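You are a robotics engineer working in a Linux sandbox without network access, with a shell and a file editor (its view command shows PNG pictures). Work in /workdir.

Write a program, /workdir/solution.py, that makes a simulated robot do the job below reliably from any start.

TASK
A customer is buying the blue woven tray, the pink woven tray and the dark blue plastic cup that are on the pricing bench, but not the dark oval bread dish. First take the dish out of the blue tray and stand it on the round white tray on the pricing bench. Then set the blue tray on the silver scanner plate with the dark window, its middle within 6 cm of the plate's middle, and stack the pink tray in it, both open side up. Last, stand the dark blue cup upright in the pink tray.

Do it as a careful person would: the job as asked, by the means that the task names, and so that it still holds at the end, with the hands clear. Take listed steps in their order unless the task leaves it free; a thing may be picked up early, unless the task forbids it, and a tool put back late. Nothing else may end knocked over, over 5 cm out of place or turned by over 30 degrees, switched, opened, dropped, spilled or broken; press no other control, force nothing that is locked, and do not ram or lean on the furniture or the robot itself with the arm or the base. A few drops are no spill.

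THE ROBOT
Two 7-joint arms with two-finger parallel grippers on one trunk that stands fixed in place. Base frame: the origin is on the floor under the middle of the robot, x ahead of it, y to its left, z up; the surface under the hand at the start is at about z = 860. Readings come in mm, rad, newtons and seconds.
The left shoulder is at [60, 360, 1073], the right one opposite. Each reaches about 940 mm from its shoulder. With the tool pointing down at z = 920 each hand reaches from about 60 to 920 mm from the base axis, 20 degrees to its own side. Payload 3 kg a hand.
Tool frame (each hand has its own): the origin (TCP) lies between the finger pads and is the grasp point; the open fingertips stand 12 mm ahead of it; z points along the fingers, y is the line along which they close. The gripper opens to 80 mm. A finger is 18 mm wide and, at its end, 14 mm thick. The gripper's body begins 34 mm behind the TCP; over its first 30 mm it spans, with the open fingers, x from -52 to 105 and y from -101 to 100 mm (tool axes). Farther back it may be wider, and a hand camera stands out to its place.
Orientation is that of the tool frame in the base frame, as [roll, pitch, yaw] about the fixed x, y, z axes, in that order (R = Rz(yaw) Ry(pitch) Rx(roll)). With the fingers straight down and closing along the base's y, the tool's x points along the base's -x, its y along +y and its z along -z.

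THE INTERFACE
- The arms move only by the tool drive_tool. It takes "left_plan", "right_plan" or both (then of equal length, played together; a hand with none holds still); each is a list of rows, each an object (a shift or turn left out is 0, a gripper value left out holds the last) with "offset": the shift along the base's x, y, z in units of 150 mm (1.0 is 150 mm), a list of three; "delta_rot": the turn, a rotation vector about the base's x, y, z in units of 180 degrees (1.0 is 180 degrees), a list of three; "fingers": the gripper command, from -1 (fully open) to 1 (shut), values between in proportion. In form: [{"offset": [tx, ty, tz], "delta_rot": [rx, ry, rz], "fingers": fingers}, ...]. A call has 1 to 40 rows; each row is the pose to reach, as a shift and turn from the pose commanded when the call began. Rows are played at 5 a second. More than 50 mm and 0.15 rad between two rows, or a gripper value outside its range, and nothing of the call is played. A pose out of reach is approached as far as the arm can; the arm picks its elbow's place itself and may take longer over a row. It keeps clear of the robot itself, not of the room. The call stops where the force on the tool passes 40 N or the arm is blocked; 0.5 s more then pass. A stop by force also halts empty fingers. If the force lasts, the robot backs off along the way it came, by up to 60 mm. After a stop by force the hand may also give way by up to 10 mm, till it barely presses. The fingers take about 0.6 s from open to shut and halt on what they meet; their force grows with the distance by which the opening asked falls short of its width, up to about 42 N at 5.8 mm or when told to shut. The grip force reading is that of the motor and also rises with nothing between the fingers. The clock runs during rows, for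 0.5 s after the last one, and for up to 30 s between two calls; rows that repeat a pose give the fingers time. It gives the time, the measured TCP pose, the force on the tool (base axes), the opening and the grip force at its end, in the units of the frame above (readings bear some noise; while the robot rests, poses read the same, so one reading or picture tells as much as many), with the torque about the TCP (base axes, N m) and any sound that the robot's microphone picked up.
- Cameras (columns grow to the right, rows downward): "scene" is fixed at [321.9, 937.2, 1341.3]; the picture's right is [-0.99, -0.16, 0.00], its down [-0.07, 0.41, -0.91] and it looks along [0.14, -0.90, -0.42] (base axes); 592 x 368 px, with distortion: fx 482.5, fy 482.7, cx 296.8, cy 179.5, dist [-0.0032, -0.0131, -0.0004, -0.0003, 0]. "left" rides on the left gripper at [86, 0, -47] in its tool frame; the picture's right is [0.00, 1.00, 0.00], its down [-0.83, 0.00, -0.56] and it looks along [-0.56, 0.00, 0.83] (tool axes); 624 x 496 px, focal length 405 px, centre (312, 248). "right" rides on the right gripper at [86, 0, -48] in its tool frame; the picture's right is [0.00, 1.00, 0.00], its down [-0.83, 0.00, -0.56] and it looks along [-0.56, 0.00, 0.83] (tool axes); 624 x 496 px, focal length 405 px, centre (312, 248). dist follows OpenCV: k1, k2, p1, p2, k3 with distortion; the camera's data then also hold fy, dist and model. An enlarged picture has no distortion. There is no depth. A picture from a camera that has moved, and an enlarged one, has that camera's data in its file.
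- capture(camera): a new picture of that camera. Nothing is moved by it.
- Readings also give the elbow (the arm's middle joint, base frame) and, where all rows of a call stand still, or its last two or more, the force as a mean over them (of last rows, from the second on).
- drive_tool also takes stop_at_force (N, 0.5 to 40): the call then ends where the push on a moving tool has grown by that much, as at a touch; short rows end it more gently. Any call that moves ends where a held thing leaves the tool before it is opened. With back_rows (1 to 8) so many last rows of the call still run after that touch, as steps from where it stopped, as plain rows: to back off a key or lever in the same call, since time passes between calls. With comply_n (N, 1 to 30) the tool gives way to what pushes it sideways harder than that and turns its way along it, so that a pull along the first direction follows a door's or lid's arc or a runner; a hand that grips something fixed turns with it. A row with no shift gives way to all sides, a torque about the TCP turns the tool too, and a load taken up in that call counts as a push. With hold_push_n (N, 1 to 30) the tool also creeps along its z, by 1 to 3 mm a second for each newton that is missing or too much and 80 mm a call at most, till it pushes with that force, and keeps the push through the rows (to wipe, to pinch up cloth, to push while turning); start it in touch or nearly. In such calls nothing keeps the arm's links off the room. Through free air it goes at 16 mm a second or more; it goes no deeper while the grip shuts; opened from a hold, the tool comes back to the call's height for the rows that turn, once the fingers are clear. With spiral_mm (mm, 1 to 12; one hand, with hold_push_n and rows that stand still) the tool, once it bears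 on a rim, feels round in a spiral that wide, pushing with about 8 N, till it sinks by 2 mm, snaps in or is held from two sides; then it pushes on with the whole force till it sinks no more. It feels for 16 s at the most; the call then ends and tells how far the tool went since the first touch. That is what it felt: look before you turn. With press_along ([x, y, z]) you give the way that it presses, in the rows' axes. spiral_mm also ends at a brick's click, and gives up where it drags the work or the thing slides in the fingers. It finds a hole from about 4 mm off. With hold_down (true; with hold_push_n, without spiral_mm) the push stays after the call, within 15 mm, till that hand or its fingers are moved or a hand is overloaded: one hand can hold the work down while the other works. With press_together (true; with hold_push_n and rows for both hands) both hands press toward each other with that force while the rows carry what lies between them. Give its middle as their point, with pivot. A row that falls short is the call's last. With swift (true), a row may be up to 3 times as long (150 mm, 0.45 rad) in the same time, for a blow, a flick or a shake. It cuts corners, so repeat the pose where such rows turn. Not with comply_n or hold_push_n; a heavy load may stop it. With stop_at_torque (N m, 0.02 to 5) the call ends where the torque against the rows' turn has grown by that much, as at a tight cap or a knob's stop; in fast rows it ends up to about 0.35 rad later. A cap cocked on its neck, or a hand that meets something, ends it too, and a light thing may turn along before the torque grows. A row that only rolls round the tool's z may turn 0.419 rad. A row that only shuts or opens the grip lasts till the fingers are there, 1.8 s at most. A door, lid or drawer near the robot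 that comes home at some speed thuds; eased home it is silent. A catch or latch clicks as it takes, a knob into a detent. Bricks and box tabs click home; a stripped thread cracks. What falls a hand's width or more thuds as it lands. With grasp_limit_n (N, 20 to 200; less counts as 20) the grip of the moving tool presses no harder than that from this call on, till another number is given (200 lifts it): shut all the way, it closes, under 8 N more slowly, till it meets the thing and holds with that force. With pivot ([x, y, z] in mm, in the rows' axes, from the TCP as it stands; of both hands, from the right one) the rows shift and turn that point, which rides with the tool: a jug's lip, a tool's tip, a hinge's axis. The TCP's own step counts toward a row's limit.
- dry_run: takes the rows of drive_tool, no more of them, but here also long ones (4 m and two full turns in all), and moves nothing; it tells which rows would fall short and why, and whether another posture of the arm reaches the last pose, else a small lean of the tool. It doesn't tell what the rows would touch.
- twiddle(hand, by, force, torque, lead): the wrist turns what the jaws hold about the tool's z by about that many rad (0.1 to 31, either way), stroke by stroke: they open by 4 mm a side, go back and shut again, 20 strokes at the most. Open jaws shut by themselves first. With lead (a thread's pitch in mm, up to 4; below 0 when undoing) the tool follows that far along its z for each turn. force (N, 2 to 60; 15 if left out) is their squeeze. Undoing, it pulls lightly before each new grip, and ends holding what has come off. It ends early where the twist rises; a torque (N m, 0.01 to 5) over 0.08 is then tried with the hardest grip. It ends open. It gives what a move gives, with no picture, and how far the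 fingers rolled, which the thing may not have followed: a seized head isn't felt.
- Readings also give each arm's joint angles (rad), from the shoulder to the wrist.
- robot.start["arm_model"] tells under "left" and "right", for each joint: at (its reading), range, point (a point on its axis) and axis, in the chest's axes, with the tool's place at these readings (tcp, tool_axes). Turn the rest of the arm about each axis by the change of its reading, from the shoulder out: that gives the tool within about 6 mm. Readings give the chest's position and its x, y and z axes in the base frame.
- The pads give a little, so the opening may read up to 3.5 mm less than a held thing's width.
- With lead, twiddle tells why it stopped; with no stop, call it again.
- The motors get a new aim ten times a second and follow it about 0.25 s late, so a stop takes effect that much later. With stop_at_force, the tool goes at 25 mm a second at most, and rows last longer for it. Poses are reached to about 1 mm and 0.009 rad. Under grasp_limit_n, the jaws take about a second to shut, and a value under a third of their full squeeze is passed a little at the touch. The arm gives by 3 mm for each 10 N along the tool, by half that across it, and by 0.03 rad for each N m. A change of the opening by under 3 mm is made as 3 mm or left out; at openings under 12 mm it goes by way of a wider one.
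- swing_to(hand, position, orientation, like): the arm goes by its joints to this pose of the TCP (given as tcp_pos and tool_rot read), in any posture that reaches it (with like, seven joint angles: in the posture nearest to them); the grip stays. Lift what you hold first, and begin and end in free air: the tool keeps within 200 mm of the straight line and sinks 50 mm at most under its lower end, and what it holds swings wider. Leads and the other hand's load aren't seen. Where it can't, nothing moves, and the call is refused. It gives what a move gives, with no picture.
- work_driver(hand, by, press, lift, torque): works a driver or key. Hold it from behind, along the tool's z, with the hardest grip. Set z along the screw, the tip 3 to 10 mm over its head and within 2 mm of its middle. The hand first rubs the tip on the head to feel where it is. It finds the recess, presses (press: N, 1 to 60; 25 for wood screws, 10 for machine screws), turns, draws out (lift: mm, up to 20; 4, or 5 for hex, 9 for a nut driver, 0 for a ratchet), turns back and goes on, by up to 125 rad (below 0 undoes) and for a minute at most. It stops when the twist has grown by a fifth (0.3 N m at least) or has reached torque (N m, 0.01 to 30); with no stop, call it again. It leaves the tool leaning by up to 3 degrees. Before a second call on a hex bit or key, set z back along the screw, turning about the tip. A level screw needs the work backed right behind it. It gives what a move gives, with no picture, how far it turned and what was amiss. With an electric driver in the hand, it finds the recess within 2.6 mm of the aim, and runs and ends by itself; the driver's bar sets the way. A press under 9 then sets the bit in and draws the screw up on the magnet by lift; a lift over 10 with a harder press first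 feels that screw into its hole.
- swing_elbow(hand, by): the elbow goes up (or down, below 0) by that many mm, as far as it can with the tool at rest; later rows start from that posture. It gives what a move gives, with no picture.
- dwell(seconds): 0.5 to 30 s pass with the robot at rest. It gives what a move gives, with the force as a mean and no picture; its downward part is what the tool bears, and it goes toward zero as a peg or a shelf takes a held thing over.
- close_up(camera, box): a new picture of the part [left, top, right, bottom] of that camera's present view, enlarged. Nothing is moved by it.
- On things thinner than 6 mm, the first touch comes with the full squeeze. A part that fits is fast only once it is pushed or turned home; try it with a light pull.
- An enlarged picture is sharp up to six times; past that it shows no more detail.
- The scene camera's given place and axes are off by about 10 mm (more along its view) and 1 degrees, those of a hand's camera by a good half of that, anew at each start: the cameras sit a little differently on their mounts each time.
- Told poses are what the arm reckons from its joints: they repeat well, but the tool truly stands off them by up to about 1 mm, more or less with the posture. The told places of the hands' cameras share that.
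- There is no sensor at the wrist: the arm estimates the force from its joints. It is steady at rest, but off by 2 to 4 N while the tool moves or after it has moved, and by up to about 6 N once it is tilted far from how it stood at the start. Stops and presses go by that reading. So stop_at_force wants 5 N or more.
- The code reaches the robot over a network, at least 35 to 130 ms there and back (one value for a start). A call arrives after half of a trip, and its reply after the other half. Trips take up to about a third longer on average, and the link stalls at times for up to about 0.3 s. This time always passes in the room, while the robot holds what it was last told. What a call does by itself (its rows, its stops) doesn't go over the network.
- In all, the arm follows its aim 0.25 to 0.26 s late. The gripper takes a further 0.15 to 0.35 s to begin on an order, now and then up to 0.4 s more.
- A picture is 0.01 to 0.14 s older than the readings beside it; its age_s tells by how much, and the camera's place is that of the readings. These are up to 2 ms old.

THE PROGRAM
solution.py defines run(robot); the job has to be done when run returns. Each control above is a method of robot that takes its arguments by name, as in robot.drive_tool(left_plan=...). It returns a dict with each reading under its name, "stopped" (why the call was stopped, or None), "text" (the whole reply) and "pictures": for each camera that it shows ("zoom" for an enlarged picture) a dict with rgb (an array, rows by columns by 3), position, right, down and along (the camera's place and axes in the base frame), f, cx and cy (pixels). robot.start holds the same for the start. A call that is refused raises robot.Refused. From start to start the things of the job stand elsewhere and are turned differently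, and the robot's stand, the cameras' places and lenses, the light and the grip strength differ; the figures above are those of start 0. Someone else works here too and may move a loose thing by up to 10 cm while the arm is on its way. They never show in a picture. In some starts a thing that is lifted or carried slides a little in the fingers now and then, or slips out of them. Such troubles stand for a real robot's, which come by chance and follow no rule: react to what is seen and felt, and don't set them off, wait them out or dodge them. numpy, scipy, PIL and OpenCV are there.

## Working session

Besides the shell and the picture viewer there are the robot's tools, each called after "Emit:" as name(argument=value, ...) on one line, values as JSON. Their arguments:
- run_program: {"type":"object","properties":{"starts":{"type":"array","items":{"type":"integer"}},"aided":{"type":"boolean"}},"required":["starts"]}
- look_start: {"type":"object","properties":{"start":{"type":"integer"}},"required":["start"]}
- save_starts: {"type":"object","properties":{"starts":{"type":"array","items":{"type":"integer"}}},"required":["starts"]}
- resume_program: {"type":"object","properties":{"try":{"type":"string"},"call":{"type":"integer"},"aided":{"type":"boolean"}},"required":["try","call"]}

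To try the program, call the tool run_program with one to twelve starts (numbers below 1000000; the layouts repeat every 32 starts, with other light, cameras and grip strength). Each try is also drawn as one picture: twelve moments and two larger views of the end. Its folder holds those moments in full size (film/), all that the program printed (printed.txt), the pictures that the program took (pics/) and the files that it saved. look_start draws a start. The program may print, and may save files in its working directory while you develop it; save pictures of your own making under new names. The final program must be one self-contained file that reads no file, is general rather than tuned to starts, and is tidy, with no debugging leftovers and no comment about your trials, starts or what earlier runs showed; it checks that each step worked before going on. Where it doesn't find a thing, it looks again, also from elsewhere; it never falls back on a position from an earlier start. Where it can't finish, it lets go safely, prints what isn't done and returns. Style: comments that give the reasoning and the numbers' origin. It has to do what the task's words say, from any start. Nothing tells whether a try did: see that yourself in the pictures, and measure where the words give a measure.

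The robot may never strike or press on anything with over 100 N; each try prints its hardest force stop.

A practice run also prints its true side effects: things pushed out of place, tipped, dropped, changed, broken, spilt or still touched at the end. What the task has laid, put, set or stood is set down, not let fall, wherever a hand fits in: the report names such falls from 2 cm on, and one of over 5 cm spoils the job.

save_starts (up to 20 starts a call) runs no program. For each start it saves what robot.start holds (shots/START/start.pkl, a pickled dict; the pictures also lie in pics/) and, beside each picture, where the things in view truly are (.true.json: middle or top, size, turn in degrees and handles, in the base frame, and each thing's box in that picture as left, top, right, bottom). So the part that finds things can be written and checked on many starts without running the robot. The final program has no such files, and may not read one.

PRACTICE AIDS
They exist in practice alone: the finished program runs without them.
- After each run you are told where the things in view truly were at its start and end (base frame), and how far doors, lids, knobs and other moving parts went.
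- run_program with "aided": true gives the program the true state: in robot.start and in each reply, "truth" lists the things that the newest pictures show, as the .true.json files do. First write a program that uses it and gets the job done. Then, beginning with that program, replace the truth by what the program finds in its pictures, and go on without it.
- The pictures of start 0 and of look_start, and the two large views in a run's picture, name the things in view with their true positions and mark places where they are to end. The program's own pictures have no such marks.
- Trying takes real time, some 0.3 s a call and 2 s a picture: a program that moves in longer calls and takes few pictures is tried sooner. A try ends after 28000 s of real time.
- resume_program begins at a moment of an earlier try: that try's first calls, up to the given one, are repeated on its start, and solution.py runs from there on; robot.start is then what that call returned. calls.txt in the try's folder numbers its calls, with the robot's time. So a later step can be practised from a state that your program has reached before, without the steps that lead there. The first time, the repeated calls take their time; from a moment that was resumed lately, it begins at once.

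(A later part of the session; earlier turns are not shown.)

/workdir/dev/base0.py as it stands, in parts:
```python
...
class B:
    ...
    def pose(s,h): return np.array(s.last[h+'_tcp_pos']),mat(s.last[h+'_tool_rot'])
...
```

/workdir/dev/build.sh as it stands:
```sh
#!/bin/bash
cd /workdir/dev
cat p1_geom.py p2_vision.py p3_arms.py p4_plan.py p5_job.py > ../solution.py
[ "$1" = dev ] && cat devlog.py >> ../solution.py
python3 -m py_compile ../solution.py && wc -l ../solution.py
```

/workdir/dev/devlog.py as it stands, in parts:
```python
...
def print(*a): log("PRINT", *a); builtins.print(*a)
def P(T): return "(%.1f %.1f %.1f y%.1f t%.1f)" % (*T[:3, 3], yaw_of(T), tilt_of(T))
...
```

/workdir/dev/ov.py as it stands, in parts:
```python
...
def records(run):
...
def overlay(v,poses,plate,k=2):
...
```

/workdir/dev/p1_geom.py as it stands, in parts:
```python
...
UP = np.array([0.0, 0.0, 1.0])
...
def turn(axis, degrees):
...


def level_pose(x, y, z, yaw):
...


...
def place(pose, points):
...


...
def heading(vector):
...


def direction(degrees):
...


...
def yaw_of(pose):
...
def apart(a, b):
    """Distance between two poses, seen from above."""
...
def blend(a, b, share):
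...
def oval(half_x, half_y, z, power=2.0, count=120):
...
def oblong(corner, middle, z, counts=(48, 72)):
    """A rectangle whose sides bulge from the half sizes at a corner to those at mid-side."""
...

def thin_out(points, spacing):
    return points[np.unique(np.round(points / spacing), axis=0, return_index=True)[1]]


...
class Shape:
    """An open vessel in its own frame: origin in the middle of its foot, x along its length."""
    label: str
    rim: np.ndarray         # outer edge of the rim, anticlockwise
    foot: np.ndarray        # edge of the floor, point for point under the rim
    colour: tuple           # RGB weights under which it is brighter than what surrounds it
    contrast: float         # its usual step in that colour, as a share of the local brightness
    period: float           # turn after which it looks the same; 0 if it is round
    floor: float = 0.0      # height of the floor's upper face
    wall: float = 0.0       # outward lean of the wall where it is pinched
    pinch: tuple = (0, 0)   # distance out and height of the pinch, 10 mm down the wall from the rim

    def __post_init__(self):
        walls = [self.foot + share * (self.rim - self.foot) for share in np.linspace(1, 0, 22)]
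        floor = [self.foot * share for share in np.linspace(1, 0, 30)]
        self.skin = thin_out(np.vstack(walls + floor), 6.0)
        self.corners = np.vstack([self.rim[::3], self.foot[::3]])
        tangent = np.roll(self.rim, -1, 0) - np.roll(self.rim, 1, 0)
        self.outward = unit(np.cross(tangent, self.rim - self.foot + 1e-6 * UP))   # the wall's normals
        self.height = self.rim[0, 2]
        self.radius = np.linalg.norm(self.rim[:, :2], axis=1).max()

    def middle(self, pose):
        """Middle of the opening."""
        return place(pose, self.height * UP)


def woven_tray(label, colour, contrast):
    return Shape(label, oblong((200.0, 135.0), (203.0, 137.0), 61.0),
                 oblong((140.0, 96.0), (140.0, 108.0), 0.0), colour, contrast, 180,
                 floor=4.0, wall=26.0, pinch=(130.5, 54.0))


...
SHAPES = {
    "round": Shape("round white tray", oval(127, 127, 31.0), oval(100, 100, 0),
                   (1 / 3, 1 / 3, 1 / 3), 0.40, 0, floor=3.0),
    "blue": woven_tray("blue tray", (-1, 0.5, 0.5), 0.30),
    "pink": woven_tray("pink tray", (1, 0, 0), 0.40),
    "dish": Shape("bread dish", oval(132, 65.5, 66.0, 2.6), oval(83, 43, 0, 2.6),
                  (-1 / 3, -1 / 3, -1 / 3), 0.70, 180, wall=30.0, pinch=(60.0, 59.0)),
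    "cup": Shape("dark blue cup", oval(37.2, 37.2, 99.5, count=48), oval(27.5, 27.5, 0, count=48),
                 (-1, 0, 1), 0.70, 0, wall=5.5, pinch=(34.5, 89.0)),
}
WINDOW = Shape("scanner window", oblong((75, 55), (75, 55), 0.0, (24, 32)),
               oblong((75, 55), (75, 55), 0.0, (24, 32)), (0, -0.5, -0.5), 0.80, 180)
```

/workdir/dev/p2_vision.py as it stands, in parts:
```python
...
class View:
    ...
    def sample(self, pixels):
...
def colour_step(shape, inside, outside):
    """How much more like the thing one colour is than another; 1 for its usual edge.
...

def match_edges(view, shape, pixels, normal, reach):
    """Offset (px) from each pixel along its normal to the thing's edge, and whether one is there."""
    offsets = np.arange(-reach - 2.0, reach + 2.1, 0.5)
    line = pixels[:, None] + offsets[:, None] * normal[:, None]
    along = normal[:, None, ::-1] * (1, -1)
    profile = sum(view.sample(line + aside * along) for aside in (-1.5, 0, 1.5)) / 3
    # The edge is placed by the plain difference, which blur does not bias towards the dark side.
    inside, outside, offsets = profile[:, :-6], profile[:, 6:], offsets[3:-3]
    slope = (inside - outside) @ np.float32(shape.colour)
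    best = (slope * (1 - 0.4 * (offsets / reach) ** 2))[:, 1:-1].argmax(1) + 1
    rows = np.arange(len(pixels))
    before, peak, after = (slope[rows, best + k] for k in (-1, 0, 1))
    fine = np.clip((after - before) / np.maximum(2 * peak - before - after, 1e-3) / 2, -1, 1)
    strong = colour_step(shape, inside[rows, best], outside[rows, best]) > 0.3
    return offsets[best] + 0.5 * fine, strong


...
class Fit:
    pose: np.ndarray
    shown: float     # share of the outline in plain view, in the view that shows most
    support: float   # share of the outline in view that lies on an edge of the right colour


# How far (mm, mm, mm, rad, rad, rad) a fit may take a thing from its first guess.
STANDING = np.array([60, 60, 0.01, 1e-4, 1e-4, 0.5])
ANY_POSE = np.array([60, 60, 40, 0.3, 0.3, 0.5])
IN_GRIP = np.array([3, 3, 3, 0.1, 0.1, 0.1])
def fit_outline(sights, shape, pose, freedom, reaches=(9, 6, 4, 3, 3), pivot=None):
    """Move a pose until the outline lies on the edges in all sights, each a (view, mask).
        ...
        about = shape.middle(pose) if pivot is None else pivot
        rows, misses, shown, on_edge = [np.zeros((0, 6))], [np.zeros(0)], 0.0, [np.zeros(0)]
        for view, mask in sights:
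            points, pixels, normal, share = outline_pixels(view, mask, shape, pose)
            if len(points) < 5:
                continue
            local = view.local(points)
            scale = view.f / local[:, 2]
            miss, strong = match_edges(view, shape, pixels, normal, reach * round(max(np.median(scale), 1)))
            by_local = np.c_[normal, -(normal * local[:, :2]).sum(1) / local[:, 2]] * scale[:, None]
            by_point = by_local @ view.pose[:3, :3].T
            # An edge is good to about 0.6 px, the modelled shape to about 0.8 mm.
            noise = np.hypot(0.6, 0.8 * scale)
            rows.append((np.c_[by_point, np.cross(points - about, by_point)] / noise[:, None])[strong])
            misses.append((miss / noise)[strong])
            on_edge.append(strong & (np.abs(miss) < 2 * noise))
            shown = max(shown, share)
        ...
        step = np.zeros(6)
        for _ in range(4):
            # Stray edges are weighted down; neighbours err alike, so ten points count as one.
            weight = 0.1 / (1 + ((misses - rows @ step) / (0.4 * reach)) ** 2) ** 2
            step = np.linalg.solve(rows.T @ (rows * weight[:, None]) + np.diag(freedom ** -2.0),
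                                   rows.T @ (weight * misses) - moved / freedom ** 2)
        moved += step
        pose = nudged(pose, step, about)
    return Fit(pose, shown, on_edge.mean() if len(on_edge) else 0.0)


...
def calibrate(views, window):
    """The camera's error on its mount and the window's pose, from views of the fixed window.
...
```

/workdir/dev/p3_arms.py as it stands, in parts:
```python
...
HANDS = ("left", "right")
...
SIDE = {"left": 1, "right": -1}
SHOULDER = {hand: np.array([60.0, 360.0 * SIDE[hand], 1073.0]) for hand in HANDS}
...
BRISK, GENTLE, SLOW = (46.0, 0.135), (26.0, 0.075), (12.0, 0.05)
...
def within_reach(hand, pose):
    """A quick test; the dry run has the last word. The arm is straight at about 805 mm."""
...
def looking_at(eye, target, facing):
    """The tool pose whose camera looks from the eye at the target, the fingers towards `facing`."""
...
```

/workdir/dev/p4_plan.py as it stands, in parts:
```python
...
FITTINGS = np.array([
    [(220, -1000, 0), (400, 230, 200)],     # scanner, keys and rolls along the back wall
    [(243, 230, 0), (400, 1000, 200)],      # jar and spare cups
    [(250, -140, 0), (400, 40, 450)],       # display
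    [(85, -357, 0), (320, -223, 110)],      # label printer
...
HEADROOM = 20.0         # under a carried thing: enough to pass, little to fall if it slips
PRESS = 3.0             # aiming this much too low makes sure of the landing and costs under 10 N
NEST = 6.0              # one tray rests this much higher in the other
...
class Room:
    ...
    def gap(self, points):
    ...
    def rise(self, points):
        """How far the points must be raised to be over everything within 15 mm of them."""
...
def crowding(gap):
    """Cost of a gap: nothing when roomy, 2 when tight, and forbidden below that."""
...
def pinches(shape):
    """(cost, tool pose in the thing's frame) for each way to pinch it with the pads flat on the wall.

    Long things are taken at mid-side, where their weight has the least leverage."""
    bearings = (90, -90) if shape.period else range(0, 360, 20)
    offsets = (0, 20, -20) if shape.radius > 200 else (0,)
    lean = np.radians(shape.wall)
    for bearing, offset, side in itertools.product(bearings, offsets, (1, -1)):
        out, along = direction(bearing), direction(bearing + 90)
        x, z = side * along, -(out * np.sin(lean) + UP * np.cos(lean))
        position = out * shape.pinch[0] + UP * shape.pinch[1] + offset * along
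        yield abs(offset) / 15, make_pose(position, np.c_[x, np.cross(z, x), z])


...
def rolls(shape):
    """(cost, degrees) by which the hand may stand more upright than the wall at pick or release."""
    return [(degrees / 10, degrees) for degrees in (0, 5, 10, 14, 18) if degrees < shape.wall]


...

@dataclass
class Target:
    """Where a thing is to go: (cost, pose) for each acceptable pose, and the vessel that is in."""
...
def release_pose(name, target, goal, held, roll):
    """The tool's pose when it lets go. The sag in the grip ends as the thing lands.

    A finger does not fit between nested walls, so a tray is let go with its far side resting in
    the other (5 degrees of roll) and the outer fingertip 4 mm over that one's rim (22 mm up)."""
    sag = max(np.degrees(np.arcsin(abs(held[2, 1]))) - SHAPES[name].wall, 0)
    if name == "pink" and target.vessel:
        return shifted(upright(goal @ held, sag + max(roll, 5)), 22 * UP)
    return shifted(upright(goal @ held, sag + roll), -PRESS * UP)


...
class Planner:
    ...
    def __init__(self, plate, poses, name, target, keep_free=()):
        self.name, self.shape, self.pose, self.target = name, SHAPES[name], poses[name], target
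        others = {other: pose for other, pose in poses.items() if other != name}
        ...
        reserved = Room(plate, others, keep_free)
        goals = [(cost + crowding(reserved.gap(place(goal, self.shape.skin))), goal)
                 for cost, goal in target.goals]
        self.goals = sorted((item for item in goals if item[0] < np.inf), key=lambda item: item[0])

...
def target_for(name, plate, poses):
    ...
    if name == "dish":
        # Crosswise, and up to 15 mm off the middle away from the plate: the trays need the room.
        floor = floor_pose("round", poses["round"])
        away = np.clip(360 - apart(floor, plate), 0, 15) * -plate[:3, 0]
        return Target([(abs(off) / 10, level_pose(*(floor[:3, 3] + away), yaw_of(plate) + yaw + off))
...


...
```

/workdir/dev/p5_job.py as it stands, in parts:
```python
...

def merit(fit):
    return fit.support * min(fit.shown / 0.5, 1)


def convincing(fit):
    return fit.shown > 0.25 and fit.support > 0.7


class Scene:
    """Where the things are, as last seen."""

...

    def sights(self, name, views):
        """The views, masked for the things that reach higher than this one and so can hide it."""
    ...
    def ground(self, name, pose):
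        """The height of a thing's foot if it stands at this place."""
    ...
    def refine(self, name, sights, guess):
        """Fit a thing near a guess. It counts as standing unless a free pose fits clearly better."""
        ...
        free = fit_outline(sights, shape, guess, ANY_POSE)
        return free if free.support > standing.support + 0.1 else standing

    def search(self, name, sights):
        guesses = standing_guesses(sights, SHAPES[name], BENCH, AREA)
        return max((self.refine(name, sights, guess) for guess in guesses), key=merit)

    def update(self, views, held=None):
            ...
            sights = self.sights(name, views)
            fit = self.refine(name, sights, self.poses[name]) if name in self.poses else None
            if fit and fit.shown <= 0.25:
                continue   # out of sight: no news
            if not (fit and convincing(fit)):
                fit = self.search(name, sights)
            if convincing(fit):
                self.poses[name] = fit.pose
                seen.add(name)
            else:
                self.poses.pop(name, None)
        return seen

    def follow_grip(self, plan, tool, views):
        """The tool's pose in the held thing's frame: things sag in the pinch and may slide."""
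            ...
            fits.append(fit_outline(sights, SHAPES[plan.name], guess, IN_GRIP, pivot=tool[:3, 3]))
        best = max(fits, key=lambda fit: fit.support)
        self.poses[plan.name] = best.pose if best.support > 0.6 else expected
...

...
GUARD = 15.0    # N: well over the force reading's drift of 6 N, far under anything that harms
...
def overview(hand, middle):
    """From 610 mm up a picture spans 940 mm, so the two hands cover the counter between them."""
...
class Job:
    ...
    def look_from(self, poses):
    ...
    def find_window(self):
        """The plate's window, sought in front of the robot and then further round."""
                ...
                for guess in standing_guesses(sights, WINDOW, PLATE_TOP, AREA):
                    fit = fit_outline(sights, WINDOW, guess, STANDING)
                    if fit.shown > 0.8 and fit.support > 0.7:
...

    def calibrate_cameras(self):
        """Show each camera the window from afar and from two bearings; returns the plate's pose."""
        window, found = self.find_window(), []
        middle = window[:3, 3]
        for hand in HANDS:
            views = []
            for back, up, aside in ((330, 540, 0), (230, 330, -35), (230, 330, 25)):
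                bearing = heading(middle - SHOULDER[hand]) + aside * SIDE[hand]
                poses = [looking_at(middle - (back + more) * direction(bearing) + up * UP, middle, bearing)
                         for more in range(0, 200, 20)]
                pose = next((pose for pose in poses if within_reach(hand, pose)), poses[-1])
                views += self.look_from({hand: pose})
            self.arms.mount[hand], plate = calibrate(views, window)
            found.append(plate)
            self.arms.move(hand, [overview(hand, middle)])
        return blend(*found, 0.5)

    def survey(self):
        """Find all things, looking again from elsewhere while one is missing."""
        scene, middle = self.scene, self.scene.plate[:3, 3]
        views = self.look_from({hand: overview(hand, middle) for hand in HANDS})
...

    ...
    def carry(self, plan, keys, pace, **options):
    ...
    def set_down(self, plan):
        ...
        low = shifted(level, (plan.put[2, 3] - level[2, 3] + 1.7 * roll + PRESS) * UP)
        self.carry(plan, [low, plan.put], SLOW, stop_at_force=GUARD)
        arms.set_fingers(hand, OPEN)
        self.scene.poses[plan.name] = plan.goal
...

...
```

```bash
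cd /workdir/dev; python3 - <<'E'
s=open('p1_geom.py').read()
s=s.replace('''def thin_out(''','''def dipped(rim, depth, half_width):
    """A rim that sinks towards the middle of both its ends."""
    return rim - np.outer(depth * np.maximum(1 - (rim[:, 1] / half_width) ** 2, 0), UP)


def thin_out(''')
s=s.replace("self.height = self.rim[0, 2]","self.height = self.rim[:, 2].max()")
s=s.replace('''    return Shape(label, oblong((200.0, 135.0), (203.0, 137.0), 61.0),''','''    return Shape(label, dipped(oblong((200.3, 135.3), (204.7, 137.7), 61.0), 6.5, 135),''')
s=s.replace("pinch=(130.5, 54.0)","pinch=(128.0, 48.5)")
s=s.replace("oval(127, 127, 31.0)","oval(127.5, 127.5, 30.0)")
s=s.replace("oval(132, 65.5, 66.0, 2.6), oval","dipped(oval(132, 65.4, 66.4, 2.6), 3.7, 20), oval")
s=s.replace("# distance out and height of the pinch, 10 mm down the wall from the rim","# distance out and height of the pinch, with the pads just under the rim's lip")
open('p1_geom.py','w').write(s)
E
cat > t8.py <<'E'
# replay recorded updates: standing vs free support
__name__='x'
exec(open('/workdir/dev/ov.py').read())
R=records(sys.argv[1]); names=sys.argv[2].split(',')
for r,views in R:
    if 'update' not in r: continue
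    sc=Scene(r['plate']); sc.poses={**r['after'],**r['before']}
    out=[]
    for n in names:
        if n not in sc.poses or n==r['held']: continue
        g=sc.poses[n]; g=level_pose(*g[:2,3],sc.ground(n,g),yaw_of(g)); sc.poses[n]=g; ss=sc.sights(n,views)
        a=fit_outline(ss,SHAPES[n],g,STANDING); b=fit_outline(ss,SHAPES[n],g,ANY_POSE)
        per=[fit_outline([s],SHAPES[n],a.pose,STANDING*1e-3,(3,)) for s in ss]
        out.append('%s %s %.2f %s / %s %.2f'%(n,P(a.pose),a.support,[(round(float(p.shown),2),round(float(p.support),2)) for p in per],P(b.pose),b.support))
    print(r['n'],*out)
E
python3 t8.py 008_start20 dish | head -24;  python3 t8.py 008_start20 cup | tail -5; tail -12 ../runs/008_start20/out.txt | cut -c1-250
```

```text
20 dish (600.3 -459.6 864.0 y0.1 t0.0) 1.00 [(0.0, 0.0), (1.0, 1.0)] / (600.4 -460.2 862.5 y0.1 t0.3) 1.00
20 dish (600.3 -459.6 864.0 y0.1 t0.0) 1.00 [(0.0, 0.0), (1.0, 1.0)] / (600.4 -460.2 862.5 y0.1 t0.3) 1.00
25 dish (599.1 -459.5 864.0 y0.0 t0.0) 0.93 [(0.69, 0.95), (0.4, 0.9)] / (598.9 -458.9 864.2 y-0.2 t0.6) 0.94
30
33
41 dish (412.9 -155.2 863.0 y90.4 t0.0) 0.73 [(0.5, 0.8), (1.0, 0.68)] / (413.7 -155.2 863.0 y90.5 t0.9) 0.76
46 dish (412.2 -155.1 863.0 y90.1 t0.0) 0.79 [(0.77, 0.75), (0.28, 0.88)] / (410.7 -155.4 864.5 y89.8 t0.9) 0.77
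51
59 dish (413.1 -156.1 863.0 y90.4 t0.0) 0.73 [(0.5, 0.78), (1.0, 0.7)] / (415.0 -156.9 863.4 y90.6 t2.0) 0.79
64 dish (412.3 -155.7 863.0 y90.0 t0.0) 0.54 [(0.88, 0.73), (0.42, 0.16)] / (414.8 -158.4 859.7 y89.5 t2.1) 0.54
69 dish (413.0 -155.9 863.0 y90.4 t0.0) 0.73 [(0.5, 0.78), (1.0, 0.7)] / (415.2 -156.0 863.5 y90.5 t2.0) 0.73
69 dish (413.0 -155.9 863.0 y90.4 t0.0) 0.73 [(0.5, 0.78), (1.0, 0.7)] / (415.2 -156.0 863.5 y90.5 t2.0) 0.73
74 dish (412.2 -155.9 863.0 y90.0 t0.0) 0.54 [(0.88, 0.73), (0.42, 0.16)] / (416.4 -160.2 858.1 y89.3 t3.5) 0.59
79 dish (412.8 -155.6 863.0 y90.2 t0.0) 0.74 [(0.5, 0.78), (1.0, 0.72)] / (412.9 -155.9 863.2 y90.3 t0.4) 0.77
79 dish (412.8 -155.6 863.0 y90.2 t0.0) 0.74 [(0.5, 0.78), (1.0, 0.72)] / (412.9 -155.9 863.2 y90.3 t0.4) 0.77
84 dish (412.0 -156.6 863.0 y90.1 t0.0) 0.79 [(1.0, 0.79), (0.0, 0.0)] / (413.6 -153.8 866.9 y89.8 t1.1) 0.78
89 dish (412.3 -156.3 863.0 y90.1 t0.0) 0.81 [(1.0, 0.81), (0.0, 0.0)] / (413.0 -153.8 866.2 y89.9 t0.7) 0.80
93 dish (412.1 -156.4 863.0 y90.1 t0.0) 0.80 [(0.77, 0.8), (0.0, 0.0)] / (416.6 -150.1 871.1 y89.2 t3.5) 0.86
101 dish (412.9 -155.7 863.0 y90.3 t0.0) 0.72 [(0.5, 0.75), (1.0, 0.7)] / (413.0 -156.0 862.6 y90.3 t0.5) 0.78
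106 dish (412.5 -155.7 863.0 y90.0 t0.0) 0.70 [(0.89, 0.88), (0.38, 0.28)] / (414.8 -158.2 859.7 y89.5 t2.0) 0.70
111
119 dish (413.1 -154.9 863.0 y90.0 t0.0) 0.73 [(0.5, 0.8), (1.0, 0.69)] / (413.4 -155.2 863.4 y90.1 t0.6) 0.78
124 dish (412.3 -154.9 863.0 y89.7 t0.0) 0.75 [(0.93, 0.94), (0.28, 0.12)] / (414.4 -157.0 860.1 y89.3 t1.6) 0.73
129
168 cup (417.6 75.8 860.0 y1.3 t0.0) 0.90 [(1.0, 0.9), (0.0, 0.0)] / (428.4 73.6 858.7 y1.4 t6.4) 0.85
176 cup (417.4 74.7 860.0 y1.4 t0.0) 0.88 [(1.0, 1.0), (0.31, 0.48)] / (417.4 75.7 860.7 y1.3 t0.9) 0.88
181 cup (419.5 73.5 860.0 y1.5 t0.0) 0.62 [(0.09, 0.0), (0.97, 0.68)] / (419.3 72.2 859.5 y1.3 t2.0) 0.72
186 cup (417.5 75.1 860.0 y0.1 t0.0) 0.89 [(1.0, 1.0), (0.29, 0.52)] / (417.5 75.9 860.3 y0.1 t0.9) 0.89
186 cup (417.5 75.1 860.0 y0.1 t0.0) 0.89 [(1.0, 1.0), (0.29, 0.52)] / (417.5 75.9 860.3 y0.1 t0.9) 0.89
  #178 t277.6 r n24 [410.8, 34.1, 1119.2] F [0.6, 1.8, -1.8] op 79.6 0.1 
  #179 t279.1 r n4 [411.1, 33.8, 1018.1] F [1.4, 0.0, -1.7] op 43.7 0.1 
 see#181 pink 760,-149,868 y90 t0 [1.00 0.91] | dish LOST | cup LOST
    true 
PRINT Setback: the dark blue cup is no longer where it was.
  #182 t281.2 r n3 [411.1, 33.7, 1018.4] F [1.3, -0.1, -1.7] op 43.7 0.0 
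  #183 t283.0 r n6 [409.5, 26.7, 1119.5] F [-0.4, 0.3, -2.3] op 43.7 0.1 
 see#186 round 428,-157,860 y-0 t0 [0.76 0.99] | pink 762,-152,868 y90 t1 [0.75 0.90] | dish 406,-154,865 y91 t6 [1.00 0.76] | cup 418,75,860 y0 t0 [1.00 0.89]
    true 
 see#186 round 428,-157,860 y-0 t0 [0.69 0.96] | pink 762,-152,868 y90 t1 [0.75 0.90] | dish 406,-155,863 y90 t0 [1.00 0.71] | cup 418,75,860 y0 t0 [1.00 0.89]
PRINT Not done: stand the cup in the pink tray.
cpu 19.837010752
```

```bash
cd /workdir/dev; cat > t9.py <<'E'
__name__='x'
exec(open('/workdir/dev/ov.py').read())
R=records('008_start20'); ims=[]
for n,i,name,box in ((41,1,'dish',(350,30,590,220)),(64,1,'dish',(0,0,624,496)),(181,1,'cup',(0,0,624,496)),(176,1,'cup',(504,85,624,180))):
    r,views=[x for x in R if x[0]['n']==n and 'update' in x[0]][-1]
    sc=Scene(r['plate']); sc.poses={**r['after'],**r['before']}
    g=sc.poses[name]; g=level_pose(*g[:2,3],sc.ground(name,g),yaw_of(g)); sc.poses[name]=g
    sc.poses[name]=fit_outline(sc.sights(name,views),SHAPES[name],g,STANDING).pose
    k=4 if box[2]-box[0]<300 else 2
    im=overlay(views[i],sc.poses,r['plate'],k)[box[1]*k:box[3]*k,box[0]*k:box[2]*k]
    ims.append(cv2.resize(im,(900,715),interpolation=cv2.INTER_AREA))
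cv2.imwrite('/workdir/view/ov.png',np.vstack([np.hstack(ims[:2]),np.hstack(ims[2:])]))
E
python3 t9.py
```

```text
(no output)
```

View /workdir/view/ov.png

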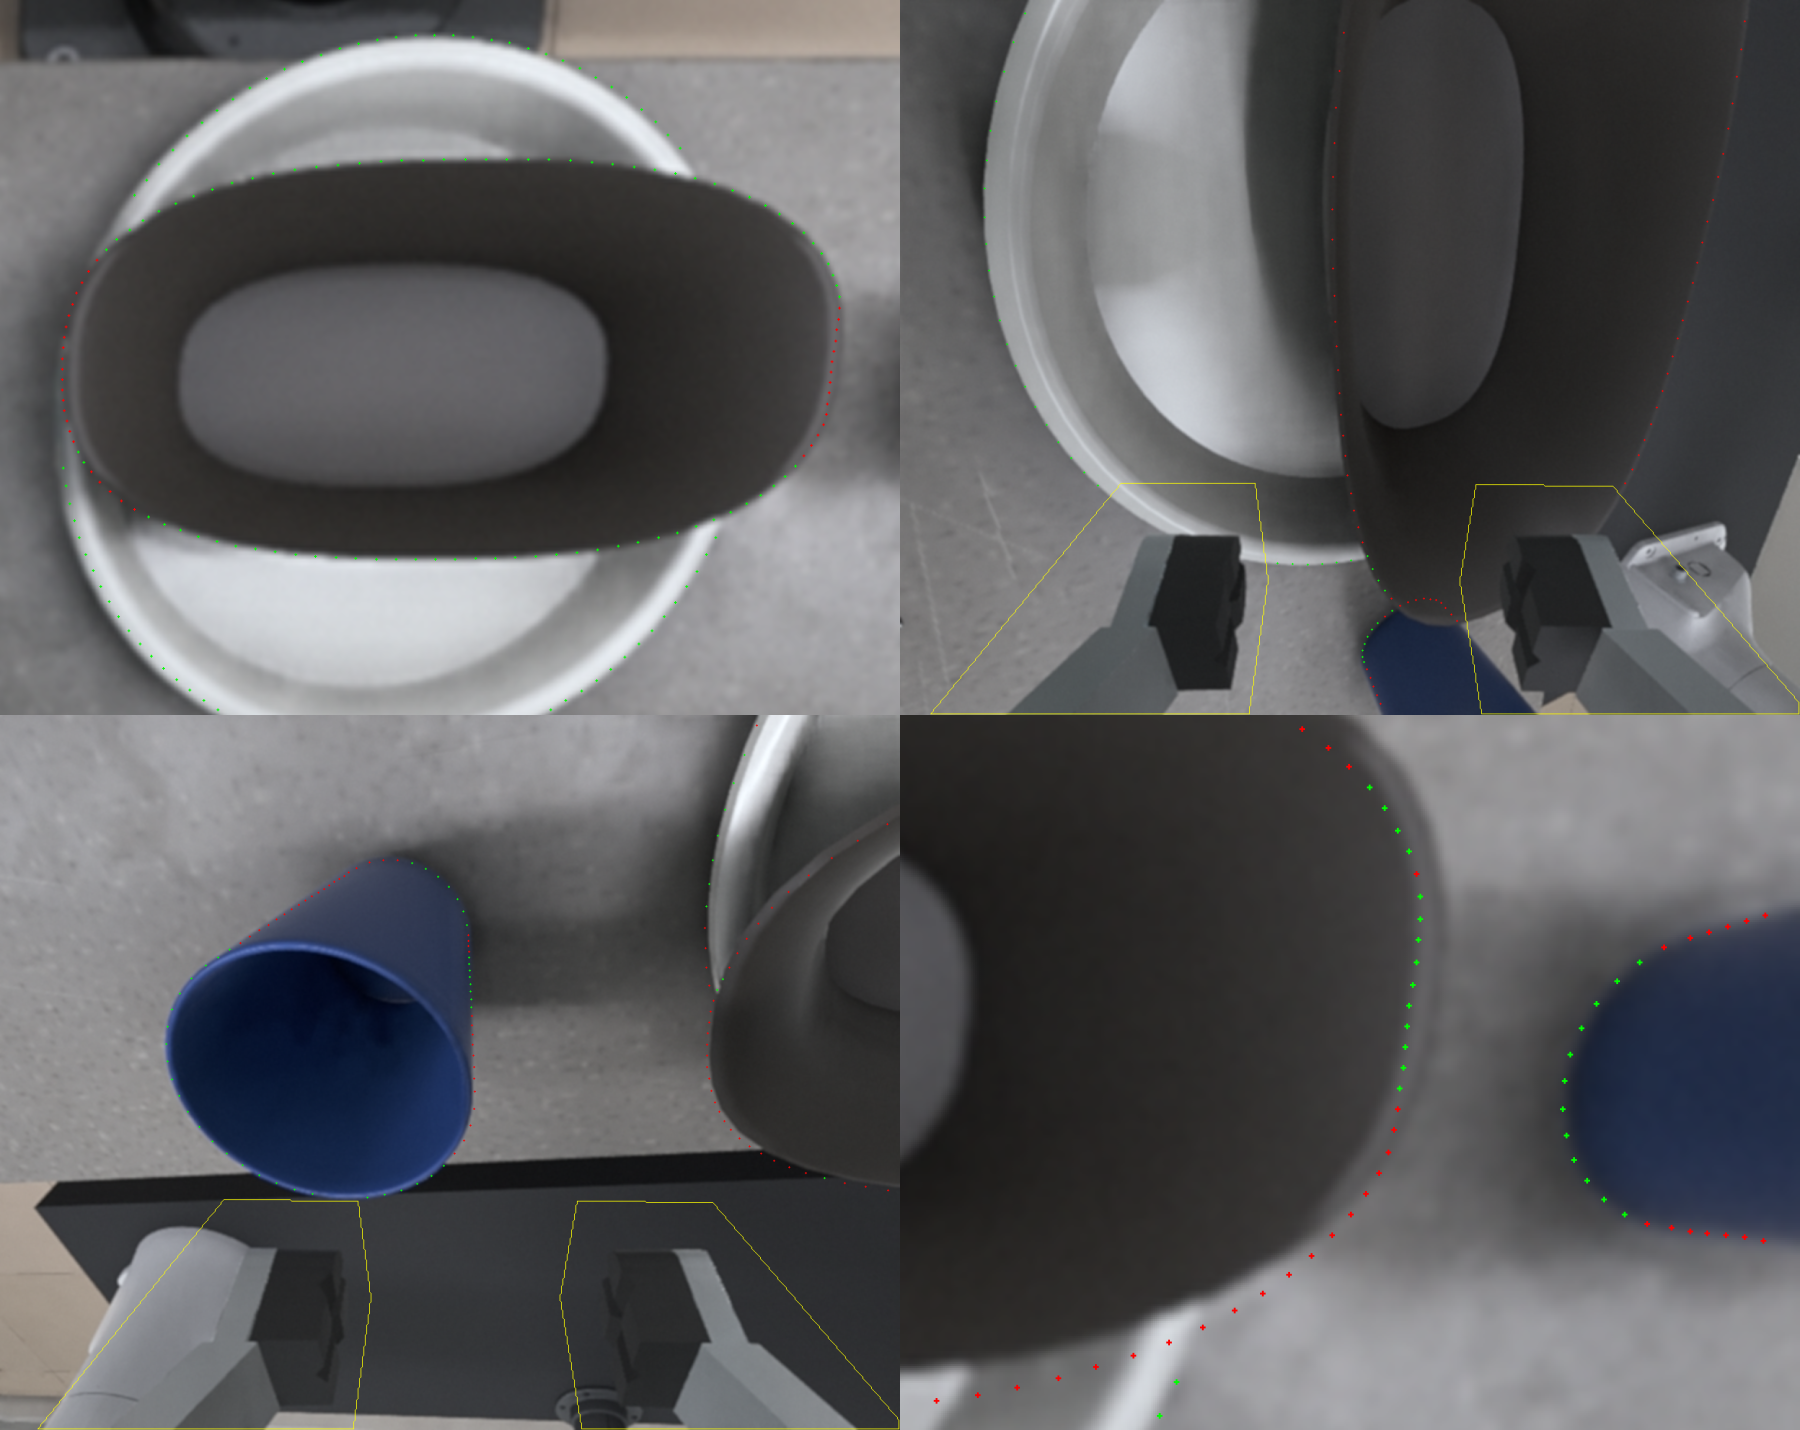

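```bash
cd /workdir/dev; python3 - <<'E'
s=open('p2_vision.py').read()
old=s[s.index('def match_edges'):s.index('@dataclass\nclass Fit')]
new='''def match_edges(view, shape, pixels, normal, reach, zoom=1.0):
    """Offset (px) from each pixel along its normal to the thing's edge, and whether one is there.

    Edges are rounded, so from close by (`zoom` pixels a mm) they are sought in coarser steps."""
    offsets = np.arange(-reach - 3.5, reach + 3.6, 0.5)
    zoom = np.broadcast_to(zoom, len(pixels))
    step = (normal * zoom[:, None])[:, None]
    line = pixels[:, None] + offsets[:, None] * step
    profile = sum(view.sample(line + aside * step[..., ::-1] * (1, -1)) for aside in (-1.5, 0, 1.5)) / 3
    # The edge is placed by the plain difference, which blur does not bias towards the dark side.
    slope = (profile[:, 3:-9] - profile[:, 9:-3]) @ np.float32(shape.colour)
    offsets = offsets[6:-6]
    best = (slope * (1 - 0.4 * (offsets / reach) ** 2))[:, 1:-1].argmax(1) + 1
    rows = np.arange(len(pixels))
    before, peak, after = (slope[rows, best + k] for k in (-1, 0, 1))
    fine = np.clip((after - before) / np.maximum(2 * peak - before - after, 1e-3) / 2, -1, 1)
    sharp, soft = (colour_step(shape, profile[rows, best + 6 - k], profile[rows, best + 6 + k]) for k in (3, 6))
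    return (offsets[best] + 0.5 * fine) * zoom, np.maximum(sharp, soft) > 0.25


'''
s=s.replace(old,new)
s=s.replace('''    support: float   # share of the outline in view that lies on an edge of the right colour
''','''    support: float   # share of the outline in view that lies on an edge of the right colour
    points: int      # how many points that is
''')
s=s.replace("STANDING = np.array([60, 60, 0.01, 1e-4, 1e-4, 0.5])","STANDING = np.array([6, 6, 0.01, 1e-4, 1e-4, 0.04])")
s=s.replace("ANY_POSE = np.array([60, 60, 40, 0.3, 0.3, 0.5])","ANY_POSE = np.array([30, 30, 30, 0.3, 0.3, 0.3])")
s=s.replace("reach * round(max(np.median(scale), 1)))","reach, np.maximum(scale * 0.7, 1))")
s=s.replace("return Fit(pose, shown, on_edge.mean() if len(on_edge) else 0.0)","return Fit(pose, shown, on_edge.sum() / max(len(on_edge), 1), on_edge.sum())")
open('p2_vision.py','w').write(s)

s=open('p1_geom.py').read()
s=s.replace("pinch=(34.5, 89.0)","pinch=(34.3, 85.0)")
open('p1_geom.py','w').write(s)

s=open('p5_job.py').read()
old=s[s.index('def merit'):s.index('class Scene')]
s=s.replace(old,'''def convincing(fit):
    """Shadows take up to a third of a true outline's edges; a false one finds under half."""
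    return fit.shown > 0.3 and fit.support > 0.6


''')
s=s.replace("return free if free.support > standing.support + 0.1 else standing","return free if free.support > standing.support + 0.18 else standing")
s=s.replace("key=merit)","key=lambda fit: fit.points)")
old=s[s.index('            fit = self.refine(name, sights, self.poses[name]) if'):s.index('        return seen')]
new='''            fit = self.refine(name, sights, self.poses[name]) if name in self.poses else None
            if fit and fit.shown < 0.2:
                continue   # out of sight: no news
            if not fit or fit.support < 0.8:
                other = self.search(name, sights)
                if convincing(other) and (not fit or other.support > fit.support + 0.1):
                    fit = other
            if fit and convincing(fit):
                self.poses[name] = fit.pose
                seen.add(name)
            elif fit and fit.shown > 0.3 and fit.support < 0.4:
                del self.poses[name]
'''
s=s.replace(old,new)
s=s.replace("best = max(fits, key=lambda fit: fit.support)","best = max(fits, key=lambda fit: fit.points * (1.15 if fit is fits[0] else 1))")
old=s[s.index('    def calibrate_cameras'):s.index('    def survey')]
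new='''    def calibrate_cameras(self):
        """Show each camera the window from afar and from two bearings; returns the plate's pose.

        The window is seen off the picture's middle, which tells the camera's roll from its own turn."""
        window, found = self.find_window(), []
        middle = window[:3, 3]
        for hand in HANDS:
            views = []
            for aside, askance in ((-35, -110), (25, 110)):
                bearing = heading(middle - SHOULDER[hand]) + aside * SIDE[hand]
                point = middle + askance * SIDE[hand] * direction(bearing + 90)
                poses = [looking_at(middle - back * direction(bearing) + 330 * UP, point, bearing)
                         for back in range(230, 430, 20)]
                views += self.look_from({hand: next((p for p in poses if within_reach(hand, p)), poses[-1])})
            views += self.look_from({hand: overview(hand, middle)})
            self.arms.mount[hand], plate = calibrate(views, window)
            found.append(plate)
        return blend(*found, 0.5)

'''
s=s.replace(old,new)
s=s.replace('''        self.carry(plan, [low, plan.put], SLOW, stop_at_force=GUARD)
''','''        self.carry(plan, [low, plan.put], SLOW, stop_at_force=25)
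''')
s=s.replace("fit = fit_outline(sights, WINDOW, guess, STANDING)","fit = fit_outline(sights, WINDOW, guess, STANDING)")
open('p5_job.py','w').write(s)

s=open('p4_plan.py').read()
s=s.replace("PRESS = 3.0 ","PRESS = 2.0 ")
s=s.replace("(5 degrees of roll) and the outer fingertip 4 mm over that one's rim (22 mm up)","(6 degrees of roll) and the outer fingertip 4 mm over that one's rim (27 mm up)")
s=s.replace("sag + max(roll, 5)), 22 * UP)","sag + max(roll, 6)), 27 * UP)")
s=s.replace("for degrees in (0, 5, 10, 14, 18) if degrees < shape.wall]","for degrees in (0, 5, 10, 14, 18, 22, 26) if degrees <= shape.wall]")
s=s.replace("away = np.clip(360 - apart(floor, plate), 0, 15)","away = np.clip((360 - apart(floor, plate)) / 3, 0, 22)").replace("up to 15 mm off the middle","up to 22 mm off the middle")
s=s.replace("offsets = (0, 20, -20) if","offsets = (0, 30, -30) if").replace("yield abs(offset) / 15,","yield abs(offset) / 30,")
open('p4_plan.py','w').write(s)
E
python3 t8.py 008_start20 dish | awk 'NF>1' | cut -c1-130 | sed -n '3,9p;16,30p';  python3 t8.py 008_start20 cup | tail -4;python3 t8.py 008_start20 pink | tail -12 | head -9; python3 t5.py 1 13 15 24 31 7 | cut -c1-200
```

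```text
25 dish (599.2 -459.7 864.0 y0.1 t0.0) 0.97 [(0.69, 0.95), (0.41, 1.0)] / (599.0 -459.0 864.2 y-0.1 t0.7) 0.98
41 dish (412.9 -155.2 863.0 y90.4 t0.0) 0.75 [(0.5, 0.8), (1.0, 0.72)] / (413.7 -155.2 863.0 y90.5 t0.9) 0.77
46 dish (412.2 -155.4 863.0 y90.2 t0.0) 0.79 [(0.77, 0.75), (0.28, 0.88)] / (411.0 -155.5 864.2 y89.7 t0.7) 0.79
59 dish (413.0 -156.0 863.0 y90.4 t0.0) 0.76 [(0.5, 0.78), (1.0, 0.74)] / (415.1 -156.6 863.5 y90.6 t2.0) 0.80
64 dish (412.4 -156.1 863.0 y90.1 t0.0) 0.62 [(0.88, 0.74), (0.42, 0.36)] / (414.8 -158.3 859.9 y89.5 t2.1) 0.61
69 dish (413.1 -156.0 863.0 y90.4 t0.0) 0.76 [(0.5, 0.78), (1.0, 0.74)] / (415.1 -156.1 863.5 y90.5 t2.0) 0.74
69 dish (413.1 -156.0 863.0 y90.4 t0.0) 0.76 [(0.5, 0.78), (1.0, 0.74)] / (415.1 -156.1 863.5 y90.5 t2.0) 0.74
101 dish (412.9 -155.7 863.0 y90.3 t0.0) 0.75 [(0.5, 0.75), (1.0, 0.75)] / (413.1 -156.0 862.7 y90.3 t0.5) 0.79
106 dish (412.6 -155.9 863.0 y90.1 t0.0) 0.73 [(0.89, 0.89), (0.38, 0.35)] / (414.4 -157.6 860.5 y89.6 t1.7) 0.72
119 dish (413.1 -154.9 863.0 y90.0 t0.0) 0.75 [(0.5, 0.8), (1.0, 0.72)] / (413.3 -155.5 863.5 y90.1 t0.6) 0.80
124 dish (412.4 -155.0 863.0 y89.8 t0.0) 0.76 [(0.93, 0.95), (0.28, 0.15)] / (414.4 -156.9 860.1 y89.3 t1.6) 0.74
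137 dish (411.8 -154.4 863.0 y90.0 t0.0) 0.76 [(0.5, 0.78), (1.0, 0.73)] / (411.2 -153.6 861.9 y89.9 t0.9) 0.79
142 dish (412.3 -154.8 863.0 y90.0 t0.0) 0.67 [(0.0, 0.0), (0.97, 0.67)] / (411.1 -152.6 862.4 y90.2 t2.5) 0.82
147 dish (412.3 -154.8 863.0 y89.9 t0.0) 0.69 [(0.0, 0.0), (0.97, 0.69)] / (409.2 -152.1 860.7 y89.9 t3.5) 0.87
150 dish (412.3 -148.3 863.0 y89.2 t0.0) 0.76 [(0.0, 0.0), (0.72, 0.76)] / (410.7 -152.3 861.8 y90.1 t2.6) 0.88
158 dish (411.7 -154.1 863.0 y90.0 t0.0) 0.74 [(0.5, 0.8), (1.0, 0.72)] / (415.4 -157.5 869.0 y90.8 t6.6) 0.77
163 dish (411.5 -154.7 863.0 y89.9 t0.0) 0.73 [(0.89, 0.91), (0.38, 0.35)] / (413.4 -156.4 860.5 y89.3 t1.7) 0.73
176 dish (406.0 -155.2 863.0 y90.2 t0.0) 0.79 [(0.49, 0.83), (1.0, 0.77)] / (406.7 -153.1 862.2 y90.0 t1.6) 0.73
181 dish (406.1 -156.1 863.0 y90.1 t0.0) 0.71 [(0.0, 0.0), (0.29, 0.71)] / (411.6 -151.8 862.8 y88.1 t4.5) 0.74
186 dish (406.0 -154.9 863.0 y90.2 t0.0) 0.77 [(0.48, 0.81), (1.0, 0.76)] / (406.3 -153.1 862.0 y89.9 t1.4) 0.72
186 dish (406.0 -154.9 863.0 y90.2 t0.0) 0.77 [(0.48, 0.81), (1.0, 0.76)] / (406.3 -153.1 862.0 y90.0 t1.4) 0.72
176 cup (417.4 74.7 860.0 y1.3 t0.0) 1.00 [(1.0, 1.0), (0.31, 1.0)] / (417.4 75.6 860.7 y1.3 t0.9) 1.00
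181 cup (420.1 73.6 860.0 y1.4 t0.0) 0.91 [(0.09, 0.0), (0.99, 0.99)] / (421.1 72.6 860.6 y1.4 t1.6) 1.00
186 cup (417.5 75.1 860.0 y0.0 t0.0) 1.00 [(1.0, 1.0), (0.29, 1.0)] / (417.5 75.9 860.3 y0.0 t0.9) 1.00
186 cup (417.5 75.1 860.0 y0.0 t0.0) 1.00 [(1.0, 1.0), (0.29, 1.0)] / (417.5 75.9 860.3 y0.0 t0.9) 1.00
129 pink (672.4 373.5 860.0 y123.2 t0.0) 0.00 [(0.0, 0.0), (0.0, 0.0)] / (672.4 373.5 860.0 y123.2 t0.0) 0.00
137 pink (672.5 373.8 860.0 y123.2 t0.0) 1.00 [(1.0, 1.0), (0.0, 0.0)] / (672.4 373.8 860.1 y123.2 t0.0) 1.00
142 pink (672.8 374.3 860.0 y123.3 t0.0) 0.93 [(0.24, 0.83), (0.32, 1.0)] / (672.5 373.2 862.1 y123.3 t0.2) 1.00
147
150
158 pink (760.8 -151.4 868.0 y89.9 t0.0) 0.95 [(0.38, 1.0), (0.75, 0.93)] / (761.7 -151.6 869.1 y89.8 t0.8) 1.00
163 pink (757.5 -151.2 868.0 y89.7 t0.0) 0.97 [(0.24, 0.97), (0.0, 0.0)] / (760.7 -149.5 866.2 y90.0 t1.7) 1.00
168 pink (757.4 -151.2 868.0 y89.7 t0.0) 0.97 [(0.25, 0.97), (0.0, 0.0)] / (760.9 -149.7 866.3 y90.0 t1.6) 1.00
176 pink (761.0 -151.3 868.0 y90.0 t0.0) 0.99 [(0.35, 1.0), (0.75, 0.99)] / (762.2 -151.0 868.4 y90.0 t0.9) 1.00
1 dish r c2.1 l16/30 g15/22 h81 t-90 | blue r c4.6 l26/15 g22/14 h161 t-83 s45,0,7 | pink l c1.1 l26/20 g22/19 h161 t-74 | cup r c1.5 l5/5 g22/22 h89 t7 s45,0,-83 10s
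13 dish r c2.1 l16/30 g15/22 h81 t-90 | blue r c5.5 l26/0 g22/10 h89 t-83 s30,15,7 | pink l c1.6 l26/20 g22/12 h83 t-107 | cup l c1.3 l5/5 g22/22 h89 t7 s30,15,-83 9s
15 dish r c2.1 l16/30 g15/22 h81 t-90 | blue r c5.1 l26/11 g22/12 h161 t-83 s45,0,7 | pink l c1.2 l26/20 g22/15 h161 t-2 | cup r c1.7 l5/5 g22/22 h89 t7 s45,0,-83 9s
24 dish r c2.1 l16/30 g15/22 h81 t-90 | blue r c4.4 l26/20 g22/12 h161 t-83 s45,0,7 | pink l c0.8 l26/20 g22/22 h161 t-50 | cup r c1.4 l5/5 g22/22 h89 t7 s45,0,-83 9s
31 dish r c2.1 l16/30 g15/22 h81 t-90 | blue r c5.0 l26/11 g22/14 h161 t-83 s45,0,7 | pink l c1.0 l26/20 g22/15 h161 t-17 | cup r c1.8 l5/5 g22/22 h89 t7 s45,0,-83 9s
7 dish r c2.1 l16/30 g15/22 h81 t-90 | blue r c3.3 l26/20 g22/13 h161 t-83 s45,0,7 | pink l c1.1 l26/20 g22/22 h161 t94 | cup r c1.8 l5/5 g22/22 h89 t7 s45,0,-83 10s
```

```bash
cd /workdir/dev; python3 - <<'E'
s=open('p4_plan.py').read()
old=s[s.index("    [(220, -1000, 0)"):s.index("    [(250, -140, 0)")]
s=s.replace(old,'''    [(243, -1000, 0), (400, 1000, 300)],    # jar, spare cups and bottle along the back wall
    [(220, -220, 0), (400, 135, 70)],       # keys and label roll
    [(220, 135, 0), (400, 215, 200)],       # hand scanner
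''')
s=s.replace('''        goals = [(cost + crowding(reserved.gap(place(goal, self.shape.skin))), goal)
                 for cost, goal in target.goals]
''','''        # A goal close beside something taller than the vessels would mean a high carry.
        goals = [(cost + crowding(reserved.gap(skin)) + max(reserved.rise(skin) - 70, 0) / 50, goal)
                 for cost, goal in target.goals for skin in [place(goal, self.shape.skin)]]
''')
open('p4_plan.py','w').write(s)
E
python3 t5.py 1 13 15 24 31 7 | cut -c1-200; ./build.sh dev
```

```text
1 dish r c2.1 l16/30 g15/22 h81 t-90 | blue r c4.6 l26/15 g22/14 h89 t-83 s45,0,7 | pink l c1.1 l26/20 g22/19 h83 t-74 | cup r c1.5 l5/5 g22/22 h89 t7 s45,0,-83 11s
13 dish r c2.1 l16/30 g15/22 h81 t-90 | blue r c5.5 l26/0 g22/10 h89 t-83 s30,15,7 | pink l c1.6 l26/20 g22/12 h83 t-107 | cup l c1.3 l5/5 g22/22 h89 t7 s30,15,-83 10s
15 dish r c2.1 l16/30 g15/22 h81 t-90 | blue r c5.1 l26/11 g22/12 h88 t-83 s45,0,7 | pink l c1.2 l26/20 g22/15 h83 t-2 | cup r c1.7 l5/5 g22/22 h89 t7 s45,0,-83 11s
24 dish r c2.1 l16/30 g15/22 h81 t-90 | blue r c4.4 l26/20 g22/12 h89 t-83 s45,0,7 | pink l c0.8 l26/20 g22/22 h83 t-50 | cup r c1.4 l5/5 g22/22 h89 t7 s45,0,-83 11s
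31 dish r c2.1 l16/30 g15/22 h81 t-90 | blue r c5.0 l26/11 g22/14 h88 t-83 s45,0,7 | pink l c1.0 l26/20 g22/15 h83 t-17 | cup r c1.8 l5/5 g22/22 h89 t7 s45,0,-83 11s
7 dish r c2.1 l16/30 g15/22 h81 t-90 | blue r c3.3 l26/20 g22/13 h89 t-83 s45,0,7 | pink l c1.1 l26/20 g22/22 h83 t94 | cup r c1.8 l5/5 g22/22 h89 t7 s45,0,-83 12s
1212 ../solution.py
```

Emit:
run_program(starts=[13,0], aided=true)

```text
start 13: the program ran to its end; ended at 169 s after 103 calls; force stops 0; side effects: none; picture: runs/010_start13/film.png
truly, at the start (base frame, mm): bread dish middle [500.0, -410.0, 898.0], turned 0.0 degrees; round tray middle [423.0, -101.0, 877.0], turned 75.0 degrees; woven tray middle [500.0, -410.0, 891.0], turned -90.0 degrees; scanner plate top [660.0, -100.0, 862.0], turned -90.0 degrees; woven tray middle [482.0, 441.0, 891.0], turned 114.0 degrees; plastic cup middle [286.0, 147.0, 910.0], turned 59.0 degrees; new tray top [482.0, 441.0, 864.0], turned 114.0 degrees; print key middle [813.0, -428.0, 949.0], slid to -0.0 (shut 0.0, open 3.0); barcode scanner trigger middle [906.0, 75.0, 985.0], turned to -0.0 degrees (shut 0.0, open 12.0); barcode scanner middle [940.0, 75.0, 956.0], turned -90.0 degrees; lid middle [955.0, 250.0, 1027.0], turned -80.0 degrees; ticket printer middle [865.0, -390.0, 902.0], turned -90.0 degrees; printer lid middle [916.0, -390.0, 958.0], turned to -0.0 degrees (shut 0.0, open 95.0); label roll middle [904.0, -390.0, 910.0], turned -90.0 degrees; glass storage jar middle [955.0, 250.0, 942.0], turned -80.0 degrees; delivery docket middle [700.0, -630.0, 860.0], turned -86.0 degrees
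truly, at the end (base frame, mm): bread dish middle [401.0, -98.0, 898.0], turned 90.0 degrees; round tray middle [423.0, -101.0, 877.0], turned 75.0 degrees; woven tray middle [694.0, -84.0, 894.0], turned -173.0 degrees; scanner plate top [660.0, -100.0, 862.0], turned -90.0 degrees; woven tray middle [694.0, -84.0, 899.0], turned 7.0 degrees; plastic cup middle [694.0, -84.0, 922.0], turned 64.0 degrees; new tray top [694.0, -84.0, 872.0], turned 7.0 degrees
truly, parts that move: print key slides from 0 (shut) to 3 (open) mm: -0 at the start, -0 to -0 on the way, -0 at the end; barcode scanner trigger turns from 0 (shut) to 12 (open) degrees: -0 at the start, -0 to -0 on the way, -0 at the end; printer lid turns from 0 (shut) to 95 (open) degrees: -0 at the start, -0 to -0 on the way, -0 at the end; price checker switch turns from -12 (shut) to 12 (open) degrees: 12 at the start, 12 to 12 on the way, 12 at the end; clear key slides from 0 (shut) to 3 (open) mm: -0 at the start, -0 to -0 on the way, -0 at the end; top label chest drawer slides from 0 (shut) to 655 (open) mm: 0 at the start, 0 to 0 on the way, 0 at the end; second label chest drawer slides from 0 (shut) to 655 (open) mm: 0 at the start, 0 to 0 on the way, 0 at the end; third label chest drawer slides from 0 (shut) to 655 (open) mm: 0 at the start, 0 to 0 on the way, 0 at the end
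All done.

start 0: the program ran to its end; ended at 186 s after 115 calls; force stops 0; side effects: none; picture: runs/010_start0/film.png
truly, at the start (base frame, mm): bread dish middle [550.0, -360.0, 898.0], turned 0.0 degrees; round tray middle [352.0, -43.0, 876.0], turned -2.0 degrees; woven tray middle [550.0, -360.0, 891.0], turned -90.0 degrees; scanner plate top [710.0, -50.0, 862.0], turned -90.0 degrees; woven tray middle [613.0, 312.0, 891.0], turned -98.0 degrees; plastic cup middle [305.0, 178.0, 910.0], turned -91.0 degrees; new tray top [613.0, 312.0, 864.0], turned -98.0 degrees; barcode scanner trigger middle [956.0, 125.0, 985.0], turned to -0.0 degrees (shut 0.0, open 12.0); promotion sticker middle [592.0, -545.0, 861.0], turned -94.0 degrees; print key middle [863.0, -378.0, 949.0], slid to -0.0 (shut 0.0, open 3.0); barcode scanner middle [990.0, 125.0, 956.0], turned -90.0 degrees; backing card middle [590.0, -580.0, 860.0], turned -94.0 degrees; ticket printer middle [915.0, -340.0, 902.0], turned -90.0 degrees; delivery docket middle [750.0, -580.0, 860.0], turned -86.0 degrees
truly, at the end (base frame, mm): bread dish middle [352.0, -42.0, 897.0], turned 90.0 degrees; round tray middle [352.0, -43.0, 876.0], turned -2.0 degrees; woven tray middle [681.0, -78.0, 894.0], turned -15.0 degrees; scanner plate top [710.0, -50.0, 862.0], turned -90.0 degrees; woven tray middle [681.0, -78.0, 898.0], turned -15.0 degrees; plastic cup middle [680.0, -78.0, 921.0], turned -106.0 degrees; new tray top [681.0, -78.0, 871.0], turned -15.0 degrees
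truly, parts that move: barcode scanner trigger turns from 0 (shut) to 12 (open) degrees: -0 at the start, -0 to -0 on the way, -0 at the end; print key slides from 0 (shut) to 3 (open) mm: -0 at the start, -0 to -0 on the way, -0 at the end; price checker switch turns from -12 (shut) to 12 (open) degrees: 12 at the start, 12 to 12 on the way, 12 at the end; printer lid turns from 0 (shut) to 95 (open) degrees: -0 at the start, -0 to -0 on the way, -0 at the end; clear key slides from 0 (shut) to 3 (open) mm: -0 at the start, -0 to -0 on the way, -0 at the end
Setback: the dark blue cup is no longer where it was.
All done.
```

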